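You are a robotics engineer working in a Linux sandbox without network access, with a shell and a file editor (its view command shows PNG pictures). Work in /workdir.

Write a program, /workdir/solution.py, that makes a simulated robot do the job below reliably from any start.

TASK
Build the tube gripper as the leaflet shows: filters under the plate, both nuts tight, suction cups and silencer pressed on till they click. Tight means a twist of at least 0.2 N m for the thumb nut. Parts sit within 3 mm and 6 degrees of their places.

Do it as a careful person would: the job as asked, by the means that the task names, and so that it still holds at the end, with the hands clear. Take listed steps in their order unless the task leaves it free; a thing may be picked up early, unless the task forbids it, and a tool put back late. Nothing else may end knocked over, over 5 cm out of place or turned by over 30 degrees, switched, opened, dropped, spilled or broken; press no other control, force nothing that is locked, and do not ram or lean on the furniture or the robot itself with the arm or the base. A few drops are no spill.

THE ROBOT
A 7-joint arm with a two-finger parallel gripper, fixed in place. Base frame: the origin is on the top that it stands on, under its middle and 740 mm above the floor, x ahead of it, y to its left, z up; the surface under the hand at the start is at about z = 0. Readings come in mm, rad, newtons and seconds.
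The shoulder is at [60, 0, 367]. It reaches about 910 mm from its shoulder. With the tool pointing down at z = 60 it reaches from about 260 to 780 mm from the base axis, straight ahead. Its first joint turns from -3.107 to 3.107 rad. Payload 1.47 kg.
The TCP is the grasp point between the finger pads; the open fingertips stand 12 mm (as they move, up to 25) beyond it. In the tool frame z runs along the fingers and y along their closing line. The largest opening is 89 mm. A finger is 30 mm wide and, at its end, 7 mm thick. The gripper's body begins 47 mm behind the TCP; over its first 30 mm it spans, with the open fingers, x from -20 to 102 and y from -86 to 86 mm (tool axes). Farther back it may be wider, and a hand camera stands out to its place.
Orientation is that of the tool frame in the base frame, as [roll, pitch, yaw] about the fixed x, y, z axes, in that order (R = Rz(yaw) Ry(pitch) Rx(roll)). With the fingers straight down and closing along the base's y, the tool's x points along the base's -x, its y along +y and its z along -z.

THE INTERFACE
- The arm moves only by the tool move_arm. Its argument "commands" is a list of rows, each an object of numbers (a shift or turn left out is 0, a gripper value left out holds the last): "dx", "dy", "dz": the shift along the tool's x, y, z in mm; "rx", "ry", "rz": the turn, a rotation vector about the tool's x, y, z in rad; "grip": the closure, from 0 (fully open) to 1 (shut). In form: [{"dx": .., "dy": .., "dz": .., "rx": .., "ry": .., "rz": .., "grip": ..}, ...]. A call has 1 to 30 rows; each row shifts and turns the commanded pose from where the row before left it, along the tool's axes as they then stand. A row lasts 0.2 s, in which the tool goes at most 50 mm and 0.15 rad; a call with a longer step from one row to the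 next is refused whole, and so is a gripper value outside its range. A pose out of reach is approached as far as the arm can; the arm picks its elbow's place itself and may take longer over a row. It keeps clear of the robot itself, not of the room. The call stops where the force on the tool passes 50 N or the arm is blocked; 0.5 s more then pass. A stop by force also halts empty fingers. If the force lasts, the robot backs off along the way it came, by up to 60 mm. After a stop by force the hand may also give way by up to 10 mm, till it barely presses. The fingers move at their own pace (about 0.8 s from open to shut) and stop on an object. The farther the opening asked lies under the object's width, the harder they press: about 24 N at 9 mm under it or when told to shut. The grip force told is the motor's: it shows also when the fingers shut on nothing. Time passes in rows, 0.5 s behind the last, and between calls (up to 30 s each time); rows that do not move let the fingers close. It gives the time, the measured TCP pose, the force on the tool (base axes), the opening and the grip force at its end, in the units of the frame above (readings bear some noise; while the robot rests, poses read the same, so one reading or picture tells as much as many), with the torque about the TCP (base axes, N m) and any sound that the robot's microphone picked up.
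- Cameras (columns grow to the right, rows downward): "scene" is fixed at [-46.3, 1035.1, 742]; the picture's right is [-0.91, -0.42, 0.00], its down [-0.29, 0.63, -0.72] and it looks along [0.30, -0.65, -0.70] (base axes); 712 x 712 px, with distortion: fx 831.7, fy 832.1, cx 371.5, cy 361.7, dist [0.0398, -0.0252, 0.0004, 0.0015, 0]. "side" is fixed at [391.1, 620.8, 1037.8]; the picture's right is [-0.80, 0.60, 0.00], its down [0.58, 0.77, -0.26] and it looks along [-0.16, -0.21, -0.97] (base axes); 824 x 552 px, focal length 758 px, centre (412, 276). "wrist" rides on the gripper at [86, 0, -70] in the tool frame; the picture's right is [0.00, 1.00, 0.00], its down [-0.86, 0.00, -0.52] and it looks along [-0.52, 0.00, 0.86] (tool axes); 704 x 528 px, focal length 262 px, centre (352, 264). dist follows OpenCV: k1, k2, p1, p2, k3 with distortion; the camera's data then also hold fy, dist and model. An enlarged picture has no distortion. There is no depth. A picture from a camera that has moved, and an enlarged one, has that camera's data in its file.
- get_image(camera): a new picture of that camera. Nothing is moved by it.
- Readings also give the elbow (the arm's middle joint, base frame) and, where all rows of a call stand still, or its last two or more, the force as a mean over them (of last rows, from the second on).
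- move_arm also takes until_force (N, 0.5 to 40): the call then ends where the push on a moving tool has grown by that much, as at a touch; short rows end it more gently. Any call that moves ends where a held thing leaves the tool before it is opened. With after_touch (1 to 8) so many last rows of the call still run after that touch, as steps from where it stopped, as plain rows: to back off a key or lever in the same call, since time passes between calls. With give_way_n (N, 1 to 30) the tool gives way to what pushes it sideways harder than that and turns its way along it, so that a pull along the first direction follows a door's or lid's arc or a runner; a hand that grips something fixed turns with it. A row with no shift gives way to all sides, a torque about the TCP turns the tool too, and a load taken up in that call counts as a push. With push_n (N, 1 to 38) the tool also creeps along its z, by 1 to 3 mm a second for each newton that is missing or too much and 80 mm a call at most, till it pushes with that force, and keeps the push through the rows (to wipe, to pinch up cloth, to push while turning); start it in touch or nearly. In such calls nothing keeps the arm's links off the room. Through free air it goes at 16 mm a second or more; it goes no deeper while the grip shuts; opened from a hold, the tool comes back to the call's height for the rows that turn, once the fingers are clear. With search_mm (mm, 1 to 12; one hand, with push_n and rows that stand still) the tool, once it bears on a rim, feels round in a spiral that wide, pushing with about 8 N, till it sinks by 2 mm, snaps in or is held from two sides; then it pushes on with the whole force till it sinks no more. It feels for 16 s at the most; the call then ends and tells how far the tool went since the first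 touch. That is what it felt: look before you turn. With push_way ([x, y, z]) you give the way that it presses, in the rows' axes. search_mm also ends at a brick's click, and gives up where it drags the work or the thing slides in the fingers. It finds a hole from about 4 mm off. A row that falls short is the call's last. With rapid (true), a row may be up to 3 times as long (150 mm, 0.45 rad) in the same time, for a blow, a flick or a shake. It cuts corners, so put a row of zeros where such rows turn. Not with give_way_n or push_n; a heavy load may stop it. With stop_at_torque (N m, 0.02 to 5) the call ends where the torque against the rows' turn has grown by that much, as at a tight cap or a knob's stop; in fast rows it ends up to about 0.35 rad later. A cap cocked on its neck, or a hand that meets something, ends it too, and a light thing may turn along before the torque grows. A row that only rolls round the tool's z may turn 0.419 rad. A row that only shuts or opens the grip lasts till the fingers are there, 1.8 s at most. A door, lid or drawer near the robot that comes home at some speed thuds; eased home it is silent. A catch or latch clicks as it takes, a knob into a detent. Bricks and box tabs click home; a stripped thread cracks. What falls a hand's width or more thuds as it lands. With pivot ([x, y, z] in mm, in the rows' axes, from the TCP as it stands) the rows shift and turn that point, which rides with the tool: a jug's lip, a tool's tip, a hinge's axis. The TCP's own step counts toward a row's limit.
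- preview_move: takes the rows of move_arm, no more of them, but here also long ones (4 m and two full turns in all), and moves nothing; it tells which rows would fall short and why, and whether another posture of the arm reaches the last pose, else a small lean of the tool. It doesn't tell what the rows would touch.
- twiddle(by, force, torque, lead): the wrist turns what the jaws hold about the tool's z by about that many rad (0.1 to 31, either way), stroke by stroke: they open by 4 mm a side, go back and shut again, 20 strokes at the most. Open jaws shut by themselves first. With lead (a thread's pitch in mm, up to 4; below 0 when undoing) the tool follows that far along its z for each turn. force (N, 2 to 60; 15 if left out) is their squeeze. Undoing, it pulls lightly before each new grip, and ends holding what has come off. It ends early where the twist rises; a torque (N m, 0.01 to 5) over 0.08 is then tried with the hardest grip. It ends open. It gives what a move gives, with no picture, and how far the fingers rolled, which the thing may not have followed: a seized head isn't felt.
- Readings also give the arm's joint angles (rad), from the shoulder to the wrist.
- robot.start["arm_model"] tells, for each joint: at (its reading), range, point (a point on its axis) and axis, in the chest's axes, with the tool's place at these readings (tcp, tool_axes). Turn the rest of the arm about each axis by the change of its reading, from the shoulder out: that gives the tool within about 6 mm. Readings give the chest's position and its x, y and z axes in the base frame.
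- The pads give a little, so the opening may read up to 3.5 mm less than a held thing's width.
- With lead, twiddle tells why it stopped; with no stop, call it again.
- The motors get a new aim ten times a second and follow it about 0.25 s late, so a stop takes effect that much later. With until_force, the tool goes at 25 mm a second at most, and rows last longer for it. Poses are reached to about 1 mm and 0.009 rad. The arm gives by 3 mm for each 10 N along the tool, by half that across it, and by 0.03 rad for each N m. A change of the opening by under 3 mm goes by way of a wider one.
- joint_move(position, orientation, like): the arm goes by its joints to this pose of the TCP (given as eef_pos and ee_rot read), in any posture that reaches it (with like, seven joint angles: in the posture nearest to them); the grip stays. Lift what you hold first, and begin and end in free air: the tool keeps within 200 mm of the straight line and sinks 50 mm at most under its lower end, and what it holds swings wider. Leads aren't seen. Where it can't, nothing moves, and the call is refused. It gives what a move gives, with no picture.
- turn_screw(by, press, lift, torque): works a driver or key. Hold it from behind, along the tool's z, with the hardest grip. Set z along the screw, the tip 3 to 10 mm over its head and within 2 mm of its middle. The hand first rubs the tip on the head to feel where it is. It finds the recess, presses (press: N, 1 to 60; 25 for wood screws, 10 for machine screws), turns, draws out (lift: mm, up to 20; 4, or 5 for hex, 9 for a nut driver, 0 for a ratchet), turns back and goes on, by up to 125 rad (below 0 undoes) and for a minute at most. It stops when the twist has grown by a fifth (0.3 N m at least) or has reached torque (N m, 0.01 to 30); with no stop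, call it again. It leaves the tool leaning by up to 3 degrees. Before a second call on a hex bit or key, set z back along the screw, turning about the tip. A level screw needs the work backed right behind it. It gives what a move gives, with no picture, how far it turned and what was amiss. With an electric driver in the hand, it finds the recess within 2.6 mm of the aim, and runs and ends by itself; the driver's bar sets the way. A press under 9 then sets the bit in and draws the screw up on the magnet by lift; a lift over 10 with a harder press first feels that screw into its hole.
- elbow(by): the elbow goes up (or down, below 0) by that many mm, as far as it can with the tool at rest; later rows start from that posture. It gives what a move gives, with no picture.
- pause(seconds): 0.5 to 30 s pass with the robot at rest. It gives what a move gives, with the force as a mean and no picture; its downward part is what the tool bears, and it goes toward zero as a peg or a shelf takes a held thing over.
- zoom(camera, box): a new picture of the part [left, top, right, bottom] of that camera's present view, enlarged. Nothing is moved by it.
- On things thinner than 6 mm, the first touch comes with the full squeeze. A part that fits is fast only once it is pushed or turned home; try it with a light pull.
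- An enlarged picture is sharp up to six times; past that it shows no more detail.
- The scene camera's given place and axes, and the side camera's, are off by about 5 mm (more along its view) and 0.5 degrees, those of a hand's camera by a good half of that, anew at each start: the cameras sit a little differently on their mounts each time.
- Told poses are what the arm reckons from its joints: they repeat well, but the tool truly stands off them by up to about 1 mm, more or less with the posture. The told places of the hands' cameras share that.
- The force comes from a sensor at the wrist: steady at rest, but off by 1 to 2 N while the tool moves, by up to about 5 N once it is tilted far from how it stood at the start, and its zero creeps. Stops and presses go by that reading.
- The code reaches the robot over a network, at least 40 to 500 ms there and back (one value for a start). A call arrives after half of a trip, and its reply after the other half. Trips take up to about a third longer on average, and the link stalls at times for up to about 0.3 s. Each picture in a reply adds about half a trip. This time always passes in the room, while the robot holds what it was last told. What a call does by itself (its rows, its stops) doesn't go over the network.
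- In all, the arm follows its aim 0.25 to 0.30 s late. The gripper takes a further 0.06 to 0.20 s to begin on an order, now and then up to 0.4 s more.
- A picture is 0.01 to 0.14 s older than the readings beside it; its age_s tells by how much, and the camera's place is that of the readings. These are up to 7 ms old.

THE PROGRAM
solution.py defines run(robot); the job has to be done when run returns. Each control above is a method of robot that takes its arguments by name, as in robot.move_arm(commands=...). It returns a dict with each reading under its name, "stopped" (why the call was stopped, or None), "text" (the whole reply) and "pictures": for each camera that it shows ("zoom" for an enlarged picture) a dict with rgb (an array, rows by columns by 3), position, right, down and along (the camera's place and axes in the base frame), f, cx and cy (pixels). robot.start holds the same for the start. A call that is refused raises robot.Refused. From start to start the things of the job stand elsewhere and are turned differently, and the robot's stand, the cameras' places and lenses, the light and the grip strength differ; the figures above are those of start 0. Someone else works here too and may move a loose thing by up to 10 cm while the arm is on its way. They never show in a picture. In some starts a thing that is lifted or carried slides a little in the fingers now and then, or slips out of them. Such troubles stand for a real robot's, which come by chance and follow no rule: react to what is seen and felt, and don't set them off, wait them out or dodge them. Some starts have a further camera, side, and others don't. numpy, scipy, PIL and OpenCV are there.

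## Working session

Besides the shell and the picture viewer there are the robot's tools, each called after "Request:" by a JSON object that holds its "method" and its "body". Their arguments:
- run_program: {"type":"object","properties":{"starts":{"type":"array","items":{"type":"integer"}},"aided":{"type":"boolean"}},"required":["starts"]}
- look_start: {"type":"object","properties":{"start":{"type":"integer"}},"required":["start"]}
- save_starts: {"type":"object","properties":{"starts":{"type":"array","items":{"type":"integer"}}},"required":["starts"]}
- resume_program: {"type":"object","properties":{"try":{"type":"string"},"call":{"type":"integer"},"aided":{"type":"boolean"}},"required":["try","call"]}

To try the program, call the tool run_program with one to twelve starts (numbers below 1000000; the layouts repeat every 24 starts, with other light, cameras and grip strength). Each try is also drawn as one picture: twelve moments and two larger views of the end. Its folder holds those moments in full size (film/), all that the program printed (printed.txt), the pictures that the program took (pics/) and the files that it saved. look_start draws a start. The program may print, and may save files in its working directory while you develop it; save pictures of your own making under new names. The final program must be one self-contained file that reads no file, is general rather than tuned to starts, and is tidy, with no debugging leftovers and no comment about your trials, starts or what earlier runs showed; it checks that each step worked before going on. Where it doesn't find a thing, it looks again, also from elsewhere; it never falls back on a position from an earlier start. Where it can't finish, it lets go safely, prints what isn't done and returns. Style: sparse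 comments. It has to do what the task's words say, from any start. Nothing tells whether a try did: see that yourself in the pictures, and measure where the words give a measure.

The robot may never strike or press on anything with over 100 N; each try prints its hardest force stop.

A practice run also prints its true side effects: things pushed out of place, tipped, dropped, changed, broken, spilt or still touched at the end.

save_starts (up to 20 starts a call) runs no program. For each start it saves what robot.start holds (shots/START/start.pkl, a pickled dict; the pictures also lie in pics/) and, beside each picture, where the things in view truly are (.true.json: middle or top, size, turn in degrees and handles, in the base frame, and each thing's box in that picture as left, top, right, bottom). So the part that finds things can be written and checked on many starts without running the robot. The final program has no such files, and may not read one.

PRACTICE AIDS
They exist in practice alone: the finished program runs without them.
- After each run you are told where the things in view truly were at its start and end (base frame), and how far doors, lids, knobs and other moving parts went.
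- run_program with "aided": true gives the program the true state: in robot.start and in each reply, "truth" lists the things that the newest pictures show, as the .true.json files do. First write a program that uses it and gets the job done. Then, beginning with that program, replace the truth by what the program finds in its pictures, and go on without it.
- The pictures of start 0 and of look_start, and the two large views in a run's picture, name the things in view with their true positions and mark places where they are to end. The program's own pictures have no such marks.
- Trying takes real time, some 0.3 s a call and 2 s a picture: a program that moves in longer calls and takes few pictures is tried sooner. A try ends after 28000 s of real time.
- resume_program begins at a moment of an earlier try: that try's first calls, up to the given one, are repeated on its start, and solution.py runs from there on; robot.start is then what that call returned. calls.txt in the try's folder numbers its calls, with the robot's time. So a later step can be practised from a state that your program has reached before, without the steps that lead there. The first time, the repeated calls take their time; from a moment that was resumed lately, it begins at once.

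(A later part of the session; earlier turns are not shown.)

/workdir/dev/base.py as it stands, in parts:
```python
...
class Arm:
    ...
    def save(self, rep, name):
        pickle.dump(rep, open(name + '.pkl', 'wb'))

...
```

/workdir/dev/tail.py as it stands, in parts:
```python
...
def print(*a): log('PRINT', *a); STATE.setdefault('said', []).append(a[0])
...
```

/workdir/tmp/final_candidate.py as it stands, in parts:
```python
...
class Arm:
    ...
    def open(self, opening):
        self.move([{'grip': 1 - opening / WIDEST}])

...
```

Request:
{"method": "run_program", "body": {"starts": [120,121,122,123,124,125,126,127,128,129,130,131]}}

```text
start 120: the program ran to its end; ended at 966 s after 529 calls; force stops 0; side effects: none; picture: runs/039_start120/film.png
truly, at the start (base frame, mm): bronze filter middle [434.0, 477.0, 11.0], turned 5.0 degrees; bronze filter middle [191.0, 399.0, 11.0], turned 109.0 degrees; bronze filter middle [312.0, 585.0, 11.0], turned 30.0 degrees; cup plate middle [185.0, 590.0, 14.0], turned -67.0 degrees; thumb nut middle [473.0, 164.0, 8.0], turned -17.0 degrees; thumb nut middle [450.0, 97.0, 8.0], turned 109.0 degrees; suction cup middle [406.0, 333.0, 13.0], turned -175.0 degrees; suction cup middle [352.0, 387.0, 21.0], turned -61.0 degrees; suction cup middle [443.0, 251.0, 13.0], turned -7.0 degrees; suction cup middle [342.0, 186.0, 19.0], turned 83.0 degrees; suction cup middle [376.0, 503.0, 13.0], turned 122.0 degrees; suction cup middle [205.0, 244.0, 13.0], turned -19.0 degrees; silencer middle [372.0, 286.0, 21.0], turned 35.0 degrees; leaflet middle [615.0, 373.0, 133.0], turned -87.0 degrees
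truly, at the end (base frame, mm): bronze filter middle [305.0, 401.0, 51.0], turned 3.0 degrees; bronze filter middle [305.0, 450.0, 51.0], turned 92.0 degrees; bronze filter middle [305.0, 349.0, 51.0], turned 34.0 degrees; cup plate middle [306.0, 401.0, 68.0], turned -90.0 degrees; thumb nut middle [305.0, 300.0, 75.0], turned -35.0 degrees; thumb nut middle [305.0, 500.0, 75.0], turned 90.0 degrees; suction cup middle [289.0, 351.0, 86.0], turned -174.0 degrees; suction cup middle [289.0, 451.0, 86.0], turned 105.0 degrees; suction cup middle [323.0, 351.0, 86.0], turned 53.0 degrees; suction cup middle [289.0, 401.0, 86.0], turned 83.0 degrees; suction cup middle [323.0, 451.0, 86.0], turned 92.0 degrees; suction cup middle [323.0, 401.0, 86.0], turned -64.0 degrees; silencer middle [249.0, 340.0, 55.0], turned 35.0 degrees; leaflet middle [615.0, 373.0, 133.0], turned -87.0 degrees
The tube gripper is built.

start 121: the program ran to its end; ended at 848 s after 532 calls; force stops 0; side effects: none; picture: runs/039_start121/film.png
truly, at the start (base frame, mm): bronze filter middle [434.0, 436.0, 11.0], turned 144.0 degrees; bronze filter middle [280.0, 502.0, 11.0], turned 71.0 degrees; bronze filter middle [315.0, 485.0, 11.0], turned 0.0 degrees; cup plate middle [316.0, 673.0, 23.0], turned -62.0 degrees; thumb nut middle [392.0, 390.0, 8.0], turned -13.0 degrees; thumb nut middle [403.0, 11.0, 14.0], turned -9.0 degrees; suction cup middle [468.0, 301.0, 13.0], turned -106.0 degrees; suction cup middle [487.0, 155.0, 13.0], turned 95.0 degrees; suction cup middle [454.0, -6.0, 13.0], turned 55.0 degrees; suction cup middle [193.0, 333.0, 13.0], turned -139.0 degrees; suction cup middle [370.0, 267.0, 13.0], turned -152.0 degrees; suction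 cup middle [367.0, 128.0, 19.0], turned -56.0 degrees; silencer middle [317.0, 133.0, 27.0], turned 106.0 degrees; leaflet middle [641.0, 359.0, 133.0], turned -90.0 degrees
truly, at the end (base frame, mm): bronze filter middle [305.0, 350.0, 51.0], turned 139.0 degrees; bronze filter middle [305.0, 300.0, 51.0], turned 70.0 degrees; bronze filter middle [305.0, 399.0, 51.0], turned -1.0 degrees; cup plate middle [305.0, 350.0, 68.0], turned 90.0 degrees; thumb nut middle [305.0, 450.0, 75.0], turned -31.0 degrees; thumb nut middle [305.0, 250.0, 75.0], turned -31.0 degrees; suction cup middle [322.0, 350.0, 86.0], turned -136.0 degrees; suction cup middle [288.0, 300.0, 86.0], turned 141.0 degrees; suction cup middle [322.0, 300.0, 86.0], turned 41.0 degrees; suction cup middle [288.0, 400.0, 86.0], turned -64.0 degrees; suction cup middle [322.0, 400.0, 86.0], turned -167.0 degrees; suction cup middle [288.0, 350.0, 86.0], turned -131.0 degrees; silencer middle [249.0, 290.0, 55.0], turned 92.0 degrees; leaflet middle [641.0, 359.0, 133.0], turned -90.0 degrees
The tube gripper is built.

start 122: the program ran to its end; ended at 916 s after 492 calls; force stops 0; side effects: none; picture: runs/039_start122/film.png
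truly, at the start (base frame, mm): bronze filter middle [120.0, 476.0, 11.0], turned 31.0 degrees; bronze filter middle [330.0, 557.0, 11.0], turned -10.0 degrees; bronze filter middle [400.0, 517.0, 11.0], turned -149.0 degrees; cup plate middle [354.0, 732.0, 28.0], turned 165.0 degrees; thumb nut middle [480.0, 496.0, 8.0], turned 180.0 degrees; thumb nut middle [306.0, 183.0, 14.0], turned 93.0 degrees; suction cup middle [399.0, 380.0, 13.0], turned 57.0 degrees; suction cup middle [468.0, 0.0, 13.0], turned 133.0 degrees; suction cup middle [458.0, 208.0, 13.0], turned 73.0 degrees; suction cup middle [425.0, 69.0, 13.0], turned -167.0 degrees; suction cup middle [399.0, 281.0, 13.0], turned -122.0 degrees; suction cup middle [515.0, 169.0, 13.0], turned 42.0 degrees; silencer middle [89.0, 362.0, 21.0], turned -138.0 degrees; leaflet middle [623.0, 412.0, 133.0], turned -89.0 degrees; taped parcel middle [625.0, -30.0, 28.0], turned -88.0 degrees
truly, at the end (base frame, mm): bronze filter middle [305.0, 451.0, 51.0], turned 26.0 degrees; bronze filter middle [305.0, 351.0, 51.0], turned -11.0 degrees; bronze filter middle [305.0, 401.0, 51.0], turned -152.0 degrees; cup plate middle [305.0, 400.0, 68.0], turned 90.0 degrees; thumb nut middle [305.0, 500.0, 75.0], turned 161.0 degrees; thumb nut middle [305.0, 300.0, 75.0], turned 76.0 degrees; suction cup middle [288.0, 450.0, 86.0], turned 73.0 degrees; suction cup middle [322.0, 450.0, 86.0], turned 103.0 degrees; suction cup middle [322.0, 350.0, 86.0], turned 118.0 degrees; suction cup middle [288.0, 350.0, 86.0], turned 134.0 degrees; suction cup middle [288.0, 400.0, 86.0], turned -107.0 degrees; suction cup middle [322.0, 400.0, 86.0], turned 88.0 degrees; silencer middle [249.0, 340.0, 55.0], turned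 -153.0 degrees; leaflet middle [623.0, 412.0, 133.0], turned -89.0 degrees
The tube gripper is built.

start 123: the program ran to its end; ended at 1011 s after 534 calls; force stops 0; side effects: none; picture: runs/039_start123/film.png
truly, at the start (base frame, mm): bronze filter middle [541.0, 47.0, 11.0], turned -20.0 degrees; bronze filter middle [711.0, 285.0, 11.0], turned -91.0 degrees; bronze filter middle [532.0, -128.0, 11.0], turned 132.0 degrees; cup plate middle [600.0, 337.0, 14.0], turned 40.0 degrees; thumb nut middle [215.0, -197.0, 14.0], turned -30.0 degrees; thumb nut middle [302.0, 10.0, 8.0], turned 4.0 degrees; suction cup middle [205.0, -6.0, 13.0], turned 34.0 degrees; suction cup middle [182.0, -320.0, 13.0], turned 154.0 degrees; suction cup middle [460.0, -48.0, 21.0], turned -83.0 degrees; suction cup middle [347.0, 73.0, 13.0], turned 158.0 degrees; suction cup middle [315.0, -195.0, 19.0], turned 102.0 degrees; suction cup middle [528.0, -35.0, 13.0], turned 174.0 degrees; silencer middle [450.0, -197.0, 21.0], turned 133.0 degrees
truly, at the end (base frame, mm): bronze filter middle [428.0, -4.0, 51.0], turned -19.0 degrees; bronze filter middle [463.0, 33.0, 51.0], turned -57.0 degrees; bronze filter middle [393.0, -39.0, 51.0], turned 131.0 degrees; cup plate middle [429.0, -3.0, 68.0], turned 45.0 degrees; thumb nut middle [357.0, -74.0, 75.0], turned -49.0 degrees; thumb nut middle [499.0, 67.0, 75.0], turned -20.0 degrees; suction cup middle [406.0, -50.0, 86.0], turned 5.0 degrees; suction cup middle [476.0, 20.0, 86.0], turned 169.0 degrees; suction cup middle [452.0, 44.0, 86.0], turned -82.0 degrees; suction cup middle [441.0, -15.0, 86.0], turned 128.0 degrees; suction cup middle [417.0, 9.0, 86.0], turned 73.0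 degrees; suction cup middle [382.0, -26.0, 86.0], turned 173.0 degrees; silencer middle [346.0, -6.0, 55.0], turned -167.0 degrees; leaflet middle [657.0, -218.0, 133.0], turned -134.0 degrees
Trying again: the thumb nut was missed.
The tube gripper is built.

start 124: the program ran to its end; ended at 888 s after 524 calls; force stops 0; side effects: none; picture: runs/039_start124/film.png
truly, at the start (base frame, mm): bronze filter middle [325.0, 378.0, 11.0], turned -109.0 degrees; bronze filter middle [323.0, 164.0, 11.0], turned 148.0 degrees; bronze filter middle [373.0, 359.0, 11.0], turned 28.0 degrees; cup plate middle [84.0, 376.0, 31.0], turned 168.0 degrees; thumb nut middle [522.0, 300.0, 8.0], turned -100.0 degrees; thumb nut middle [625.0, 373.0, 8.0], turned 57.0 degrees; suction cup middle [413.0, 300.0, 21.0], turned -15.0 degrees; suction cup middle [372.0, 154.0, 13.0], turned -9.0 degrees; suction cup middle [543.0, 120.0, 13.0], turned 161.0 degrees; suction cup middle [588.0, 170.0, 13.0], turned -25.0 degrees; suction cup middle [710.0, 439.0, 13.0], turned 108.0 degrees; suction cup middle [475.0, 171.0, 13.0], turned -28.0 degrees; silencer middle [427.0, 353.0, 21.0], turned 149.0 degrees; taped parcel middle [-30.0, 575.0, 35.0], turned -2.0 degrees; leaflet middle [382.0, 569.0, 133.0], turned -5.0 degrees
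truly, at the end (base frame, mm): bronze filter middle [400.0, 255.0, 51.0], turned -116.0 degrees; bronze filter middle [350.0, 255.0, 51.0], turned 147.0 degrees; bronze filter middle [450.0, 255.0, 51.0], turned 33.0 degrees; cup plate middle [400.0, 255.0, 68.0], turned -180.0 degrees; thumb nut middle [500.0, 255.0, 75.0], turned -120.0 degrees; thumb nut middle [300.0, 255.0, 75.0], turned 39.0 degrees; suction cup middle [350.0, 238.0, 86.0], turned -15.0 degrees; suction cup middle [350.0, 272.0, 86.0], turned -39.0 degrees; suction cup middle [450.0, 272.0, 86.0], turned 176.0 degrees; suction cup middle [400.0, 272.0, 86.0], turned 6.0 degrees; suction cup middle [450.0, 238.0, 86.0], turned -38.0 degrees; suction cup middle [400.0, 238.0, 86.0], turned 152.0 degrees; silencer middle [460.0, 199.0, 55.0], turned 179.0 degrees; leaflet middle [382.0, 569.0, 133.0], turned -5.0 degrees
Trying again: the filter has moved.
The tube gripper is built.

start 125: the program ran to its end; ended at 1025 s after 545 calls; force stops 0; side effects: none; picture: runs/039_start125/film.png
truly, at the start (base frame, mm): bronze filter middle [699.0, -226.0, 11.0], turned 5.0 degrees; bronze filter middle [497.0, -460.0, 11.0], turned 156.0 degrees; bronze filter middle [405.0, -458.0, 11.0], turned 24.0 degrees; cup plate middle [628.0, -317.0, 18.0], turned -168.0 degrees; thumb nut middle [400.0, -224.0, 8.0], turned 115.0 degrees; thumb nut middle [-48.0, -447.0, 8.0], turned -27.0 degrees; suction cup middle [288.0, -418.0, 13.0], turned -81.0 degrees; suction cup middle [-20.0, -290.0, 19.0], turned -158.0 degrees; suction cup middle [185.0, -401.0, 13.0], turned -81.0 degrees; suction cup middle [193.0, -91.0, 13.0], turned -156.0 degrees; suction cup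 middle [364.0, -147.0, 13.0], turned 159.0 degrees; suction cup middle [45.0, -347.0, 19.0], turned -113.0 degrees; silencer middle [350.0, -409.0, 21.0], turned -64.0 degrees; leaflet middle [320.0, -613.0, 133.0], turned -173.0 degrees
truly, at the end (base frame, mm): bronze filter middle [300.0, -306.0, 51.0], turned 11.0 degrees; bronze filter middle [350.0, -305.0, 51.0], turned 161.0 degrees; bronze filter middle [249.0, -305.0, 51.0], turned 12.0 degrees; cup plate middle [301.0, -306.0, 68.0], turned -180.0 degrees; thumb nut middle [400.0, -305.0, 75.0], turned 97.0 degrees; thumb nut middle [200.0, -305.0, 75.0], turned -45.0 degrees; suction cup middle [301.0, -323.0, 86.0], turned -66.0 degrees; suction cup middle [251.0, -289.0, 86.0], turned -144.0 degrees; suction cup middle [251.0, -323.0, 86.0], turned -20.0 degrees; suction cup middle [301.0, -289.0, 86.0], turned 128.0 degrees; suction cup middle [351.0, -323.0, 86.0], turned -111.0 degrees; suction cup middle [351.0, -289.0, 86.0], turned -99.0 degrees; silencer middle [240.0, -249.0, 55.0], turned -4.0 degrees; leaflet middle [320.0, -613.0, 133.0], turned -173.0 degrees; taped parcel middle [730.0, -625.0, 35.0], turned 178.0 degrees
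Trying again: the filter did not come along.
Trying again: the cup plate has moved.
The tube gripper is built.

start 126: the program ran to its end; ended at 1030 s after 560 calls; force stops 0; side effects: none; picture: runs/039_start126/film.png
truly, at the start (base frame, mm): bronze filter middle [312.0, 64.0, 11.0], turned -29.0 degrees; bronze filter middle [86.0, 451.0, 11.0], turned 3.0 degrees; bronze filter middle [334.0, 215.0, 11.0], turned 45.0 degrees; cup plate middle [101.0, 286.0, 18.0], turned -137.0 degrees; thumb nut middle [523.0, 424.0, 8.0], turned 65.0 degrees; thumb nut middle [414.0, 393.0, 8.0], turned -8.0 degrees; suction cup middle [346.0, 392.0, 13.0], turned -130.0 degrees; suction cup middle [747.0, 470.0, 13.0], turned -147.0 degrees; suction cup middle [568.0, 220.0, 13.0], turned 175.0 degrees; suction cup middle [761.0, 264.0, 19.0], turned 31.0 degrees; suction cup middle [587.0, 411.0, 11.0], turned -126.0 degrees; suction cup middle [725.0, 322.0, 19.0], turned -19.0 degrees; silencer middle [451.0, 194.0, 21.0], turned -155.0 degrees
truly, at the end (base frame, mm): bronze filter middle [400.0, 304.0, 51.0], turned -29.0 degrees; bronze filter middle [500.0, 306.0, 51.0], turned 4.0 degrees; bronze filter middle [450.0, 305.0, 51.0], turned 47.0 degrees; cup plate middle [450.0, 305.0, 68.0], turned -180.0 degrees; thumb nut middle [350.0, 305.0, 75.0], turned 45.0 degrees; thumb nut middle [550.0, 305.0, 75.0], turned -24.0 degrees; suction cup middle [400.0, 322.0, 86.0], turned -145.0 degrees; suction cup middle [500.0, 322.0, 86.0], turned 95.0 degrees; suction cup middle [450.0, 288.0, 86.0], turned -49.0 degrees; suction cup middle [450.0, 322.0, 86.0], turned -75.0 degrees; suction cup middle [400.0, 288.0, 86.0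], turned -116.0 degrees; suction cup middle [500.0, 288.0, 86.0], turned 57.0 degrees; silencer middle [510.0, 249.0, 55.0], turned 146.0 degrees; leaflet middle [455.0, 604.0, 133.0], turned 0.0 degrees
The tube gripper is built.

start 127: the program ran to its end; ended at 930 s after 564 calls; force stops 0; side effects: none; picture: runs/039_start127/film.png
truly, at the start (base frame, mm): bronze filter middle [596.0, -178.0, 11.0], turned 167.0 degrees; bronze filter middle [478.0, -109.0, 11.0], turned -177.0 degrees; bronze filter middle [606.0, -268.0, 11.0], turned -38.0 degrees; cup plate middle [567.0, -357.0, 28.0], turned -6.0 degrees; thumb nut middle [401.0, -100.0, 8.0], turned 173.0 degrees; thumb nut middle [132.0, -345.0, 14.0], turned 138.0 degrees; suction cup middle [528.0, -141.0, 13.0], turned -60.0 degrees; suction cup middle [361.0, -368.0, 13.0], turned 140.0 degrees; suction cup middle [186.0, -422.0, 13.0], turned -108.0 degrees; suction cup middle [49.0, -445.0, 13.0], turned 93.0 degrees; suction cup middle [95.0, -240.0, 19.0], turned 10.0 degrees; suction cup middle [403.0, -152.0, 13.0], turned -168.0 degrees; silencer middle [417.0, -341.0, 21.0], turned 103.0 degrees
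truly, at the end (base frame, mm): 
Trying again: the arm was stopped: the held thing left the tool; the commanded pose is now the measured one.
The tube gripper is built.

start 128: the program ran to its end; ended at 1003 s after 503 calls; force stops 0; side effects: none; picture: runs/039_start128/film.png
truly, at the start (base frame, mm): bronze filter middle [547.0, 490.0, 11.0], turned 33.0 degrees; bronze filter middle [573.0, 150.0, 11.0], turned -106.0 degrees; bronze filter middle [598.0, 113.0, 11.0], turned 54.0 degrees; cup plate middle [729.0, 396.0, 27.0], turned -113.0 degrees; thumb nut middle [308.0, 10.0, 14.0], turned 70.0 degrees; thumb nut middle [498.0, 32.0, 8.0], turned 27.0 degrees; suction cup middle [326.0, 81.0, 19.0], turned -39.0 degrees; suction cup middle [301.0, -102.0, 19.0], turned 151.0 degrees; suction cup middle [259.0, 232.0, 13.0], turned -121.0 degrees; suction cup middle [340.0, 281.0, 13.0], turned -50.0 degrees; suction cup middle [373.0, 221.0, 13.0], turned 171.0 degrees; suction cup middle [529.0, 101.0, 13.0], turned -176.0 degrees; silencer middle [230.0, 90.0, 21.0], turned -150.0 degrees; leaflet middle [708.0, -42.0, 133.0], turned -135.0 degrees
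truly, at the end (base frame, mm): bronze filter middle [499.0, 208.0, 51.0], turned 37.0 degrees; bronze filter middle [464.0, 173.0, 51.0], turned -108.0 degrees; bronze filter middle [429.0, 138.0, 51.0], turned 57.0 degrees; cup plate middle [464.0, 173.0, 68.0], turned -135.0 degrees; thumb nut middle [392.0, 102.0, 75.0], turned 51.0 degrees; thumb nut middle [534.0, 244.0, 75.0], turned 43.0 degrees; suction cup middle [476.0, 161.0, 86.0], turned -50.0 degrees; suction cup middle [512.0, 197.0, 86.0], turned 151.0 degrees; suction cup middle [452.0, 185.0, 86.0], turned -31.0 degrees; suction cup middle [417.0, 150.0, 86.0], turned -125.0 degrees; suction cup middle [488.0, 221.0, 86.0], turned -159.0 degrees; suction cup middle [441.0, 126.0, 86.0], turned -161.0 degrees; silencer middle [381.0, 170.0, 55.0], turned 151.0 degrees; leaflet middle [708.0, -42.0, 133.0], turned -135.0 degrees
The tube gripper is built.

start 129: the program ran to its end; ended at 949 s after 517 calls; force stops 0; side effects: none; picture: runs/039_start129/film.png
truly, at the start (base frame, mm): bronze filter middle [450.0, -171.0, 11.0], turned -85.0 degrees; bronze filter middle [321.0, 94.0, 11.0], turned -28.0 degrees; bronze filter middle [351.0, 284.0, 11.0], turned -29.0 degrees; cup plate middle [298.0, 216.0, 26.0], turned -155.0 degrees; thumb nut middle [601.0, 34.0, 8.0], turned 23.0 degrees; thumb nut middle [737.0, -103.0, 8.0], turned 179.0 degrees; suction cup middle [499.0, -338.0, 13.0], turned -42.0 degrees; suction cup middle [516.0, -216.0, 13.0], turned -42.0 degrees; suction cup middle [751.0, -257.0, 19.0], turned 173.0 degrees; suction cup middle [659.0, -83.0, 13.0], turned -128.0 degrees; suction cup middle [471.0, 13.0, 13.0], turned 63.0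 degrees; suction cup middle [652.0, -14.0, 13.0], turned 46.0 degrees; silencer middle [544.0, -272.0, 21.0], turned -15.0 degrees; leaflet middle [746.0, 93.0, 133.0], turned -44.0 degrees
truly, at the end (base frame, mm): bronze filter middle [534.0, -103.0, 51.0], turned -66.0 degrees; bronze filter middle [569.0, -138.0, 51.0], turned -25.0 degrees; bronze filter middle [498.0, -67.0, 51.0], turned -26.0 degrees; cup plate middle [534.0, -102.0, 68.0], turned 135.0 degrees; thumb nut middle [605.0, -173.0, 75.0], turned 7.0 degrees; thumb nut middle [463.0, -32.0, 75.0], turned 155.0 degrees; suction cup middle [511.0, -55.0, 86.0], turned -87.0 degrees; suction cup middle [487.0, -79.0, 86.0], turned 138.0 degrees; suction cup middle [557.0, -150.0, 86.0], turned -128.0 degrees; suction cup middle [546.0, -90.0, 86.0], turned -83.0 degrees; suction cup middle [522.0, -114.0, 86.0], turned 18.0 degrees; suction cup middle [582.0, -126.0, 86.0], turned 41.0 degrees; silencer middle [537.0, -185.0, 55.0], turned -30.0 degrees; leaflet middle [746.0, 93.0, 133.0], turned -44.0 degrees
Trying again: the suction cup has moved.
The tube gripper is built.

start 130: the program ran to its end; ended at 1058 s after 615 calls; force stops 0; side effects: none; picture: runs/039_start130/film.png
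truly, at the start (base frame, mm): bronze filter middle [367.0, -433.0, 11.0], turned -101.0 degrees; bronze filter middle [144.0, -622.0, 11.0], turned 119.0 degrees; bronze filter middle [538.0, -555.0, 11.0], turned -101.0 degrees; cup plate middle [448.0, -601.0, 14.0], turned -91.0 degrees; thumb nut middle [198.0, -396.0, 11.0], turned 45.0 degrees; thumb nut middle [-255.0, -249.0, 8.0], turned 173.0 degrees; suction cup middle [358.0, -380.0, 13.0], turned 139.0 degrees; suction cup middle [158.0, -212.0, 13.0], turned -57.0 degrees; suction cup middle [-132.0, -333.0, 13.0], turned 173.0 degrees; suction cup middle [279.0, -473.0, 13.0], turned 170.0 degrees; suction cup middle [-74.0, -410.0, 13.0], turned -46.0 degrees; suction cup middle [73.0, -508.0, 13.0], turned 100.0 degrees; silencer middle [1.0, -200.0, 21.0], turned 149.0 degrees
truly, at the end (base frame, mm): bronze filter middle [137.0, -428.0, 51.0], turned -101.0 degrees; bronze filter middle [103.0, -393.0, 51.0], turned 124.0 degrees; bronze filter middle [173.0, -463.0, 51.0], turned -72.0 degrees; cup plate middle [138.0, -429.0, 68.0], turned 135.0 degrees; thumb nut middle [209.0, -498.0, 75.0], turned 2.0 degrees; thumb nut middle [67.0, -357.0, 75.0], turned 154.0 degrees; suction cup middle [90.0, -406.0, 86.0], turned 109.0 degrees; suction cup middle [161.0, -476.0, 86.0], turned -73.0 degrees; suction cup middle [185.0, -452.0, 86.0], turned 145.0 degrees; suction cup middle [126.0, -441.0, 86.0], turned 155.0 degrees; suction cup middle [114.0, -382.0, 86.0], turned -105.0 degrees; suction cup middle [150.0, -417.0, 86.0], turned -152.0 degrees; silencer middle [135.0, -346.0, 55.0], turned 163.0 degrees; leaflet middle [-70.0, -662.0, 133.0], turned 139.0 degrees
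Trying again: the thumb nut has moved.
Trying again: the suction cup was missed.
The tube gripper is built.

start 131: the program ran to its end; ended at 944 s after 557 calls; force stops 0; side effects: none; picture: runs/039_start131/film.png
truly, at the start (base frame, mm): bronze filter middle [119.0, 246.0, 11.0], turned 100.0 degrees; bronze filter middle [250.0, 234.0, 11.0], turned 49.0 degrees; bronze filter middle [396.0, 220.0, 11.0], turned -98.0 degrees; cup plate middle [27.0, 332.0, 24.0], turned 51.0 degrees; thumb nut middle [354.0, 169.0, 11.0], turned 67.0 degrees; thumb nut middle [565.0, 84.0, 8.0], turned -133.0 degrees; suction cup middle [417.0, -244.0, 13.0], turned -77.0 degrees; suction cup middle [403.0, -47.0, 19.0], turned 106.0 degrees; suction cup middle [433.0, 183.0, 13.0], turned -170.0 degrees; suction cup middle [589.0, -131.0, 19.0], turned -130.0 degrees; suction cup middle [682.0, -129.0, 13.0], turned 71.0 degrees; suction cup middle [621.0, -8.0, 13.0], turned 91.0 degrees; silencer middle [409.0, 147.0, 21.0], turned 57.0 degrees; leaflet middle [543.0, 329.0, 133.0], turned -47.0 degrees
truly, at the end (base frame, mm): bronze filter middle [286.0, 145.0, 51.0], turned 87.0 degrees; bronze filter middle [357.0, 75.0, 51.0], turned 36.0 degrees; bronze filter middle [322.0, 109.0, 51.0], turned -98.0 degrees; cup plate middle [322.0, 111.0, 68.0], turned -45.0 degrees; thumb nut middle [251.0, 180.0, 75.0], turned 171.0 degrees; thumb nut middle [392.0, 39.0, 75.0], turned -150.0 degrees; suction cup middle [274.0, 134.0, 86.0], turned -43.0 degrees; suction cup middle [345.0, 63.0, 86.0], turned -178.0 degrees; suction cup middle [298.0, 158.0, 86.0], turned 175.0 degrees; suction cup middle [334.0, 123.0, 86.0],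 turned -69.0 degrees; suction cup middle [310.0, 99.0, 86.0], turned -109.0 degrees; suction cup middle [369.0, 87.0, 86.0], turned 107.0 degrees; silencer middle [325.0, 28.0, 55.0], turned 73.0 degrees; leaflet middle [543.0, 329.0, 133.0], turned -47.0 degrees
Trying again: the arm was stopped: the held thing left the tool; the commanded pose is now the measured one.
The tube gripper is built.
```

View /workdir/runs/039_start127/film.png

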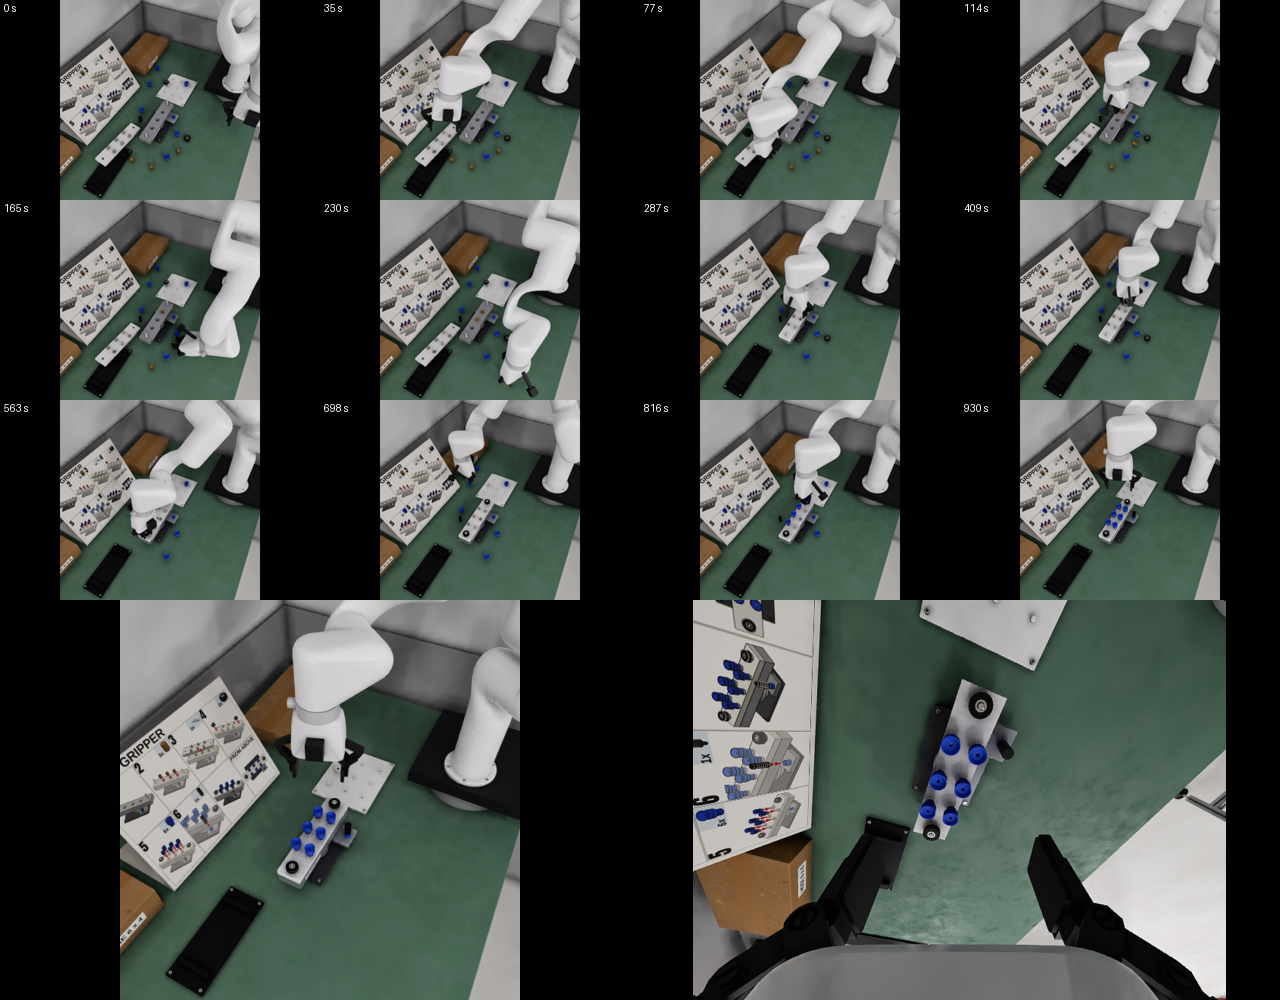

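View /workdir/runs/039_start131/film.png

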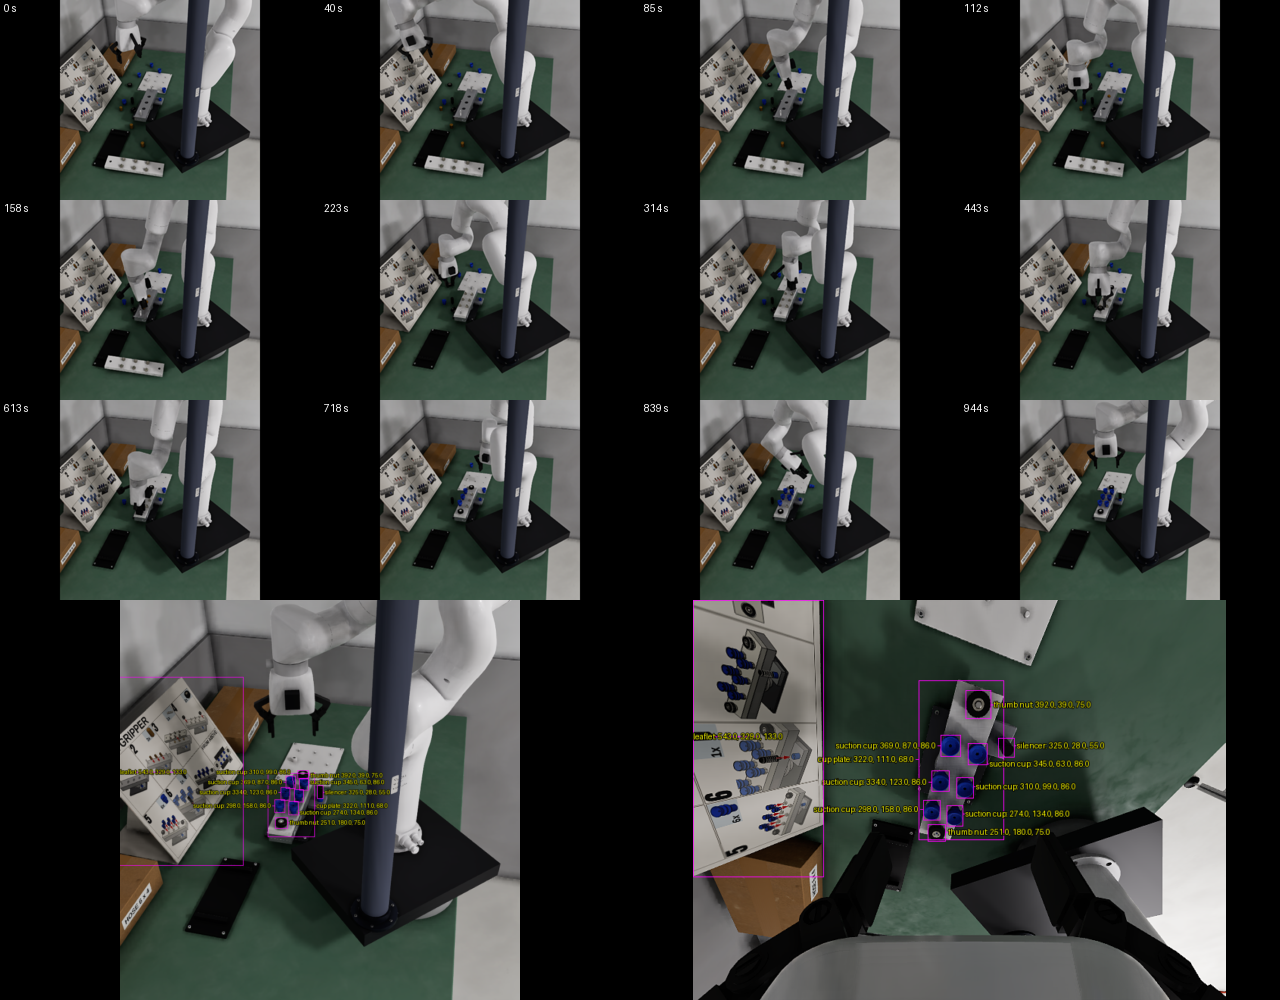

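```bash
cd /workdir && ls runs/039_start127 runs/039_start127/film && ls runs/039_start127/pics | tail -8 && tail -20 runs/039_start127/calls.txt | cut -c1-220
```

```text
runs/039_start127:
calls.txt
film
film.png
pics
printed.txt
solution.py

runs/039_start127/film:
00_0s.png
01_35s.png
02_77s.png
03_114s.png
04_165s.png
05_230s.png
06_287s.png
07_409s.png
08_563s.png
09_698s.png
10_816s.png
11_930s.png
606_zoom.json
606_zoom.png
613_zoom.json
613_zoom.png
616_zoom.json
616_zoom.png
618_zoom.json
618_zoom.png
539 902.0 s zoom
540 904.7 s move_arm
541 905.9 s move_arm
542 908.5 s move_arm
543 910.1 s joint_move
544 911.5 s move_arm
545 911.5 s zoom
546 913.4 s move_arm
547 914.4 s move_arm
548 915.4 s move_arm
549 918.4 s move_arm
550 919.4 s move_arm
551 920.6 s move_arm
552 920.7 s zoom
553 922.2 s move_arm
554 924.0 s joint_move
555 924.1 s zoom
556 927.8 s joint_move
557 927.9 s zoom
558 930.2 s move_arm
```

```bash
cd /workdir && python -c "
from PIL import Image
ims=[Image.open(f'runs/039_start127/pics/{n}_zoom.png').convert('RGB') for n in (613,616,618)]
print([i.size for i in ims])
h=640
ims=[i.resize((int(i.width*h/i.height),h)) for i in ims]
W=sum(i.width for i in ims)
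o=Image.new('RGB',(W,h))
x=0
for i in ims: o.paste(i,(x,0)); x+=i.width
o.save('tmp/v127.png'); print(o.size)
"; cat runs/039_start127/pics/618_zoom.json
```

```text
[(704, 528), (704, 528), (704, 528)]
(2559, 640)
{"position": [286.4, -285.8, 283.8], "right": [-0.3433, 0.9392, -0.0034], "down": [0.8025, 0.2953, 0.5184], "along": [0.4879, 0.1752, -0.8552], "f": 459.6, "cx": 356.4, "cy": 274.5, "age_s": 0.02}
```

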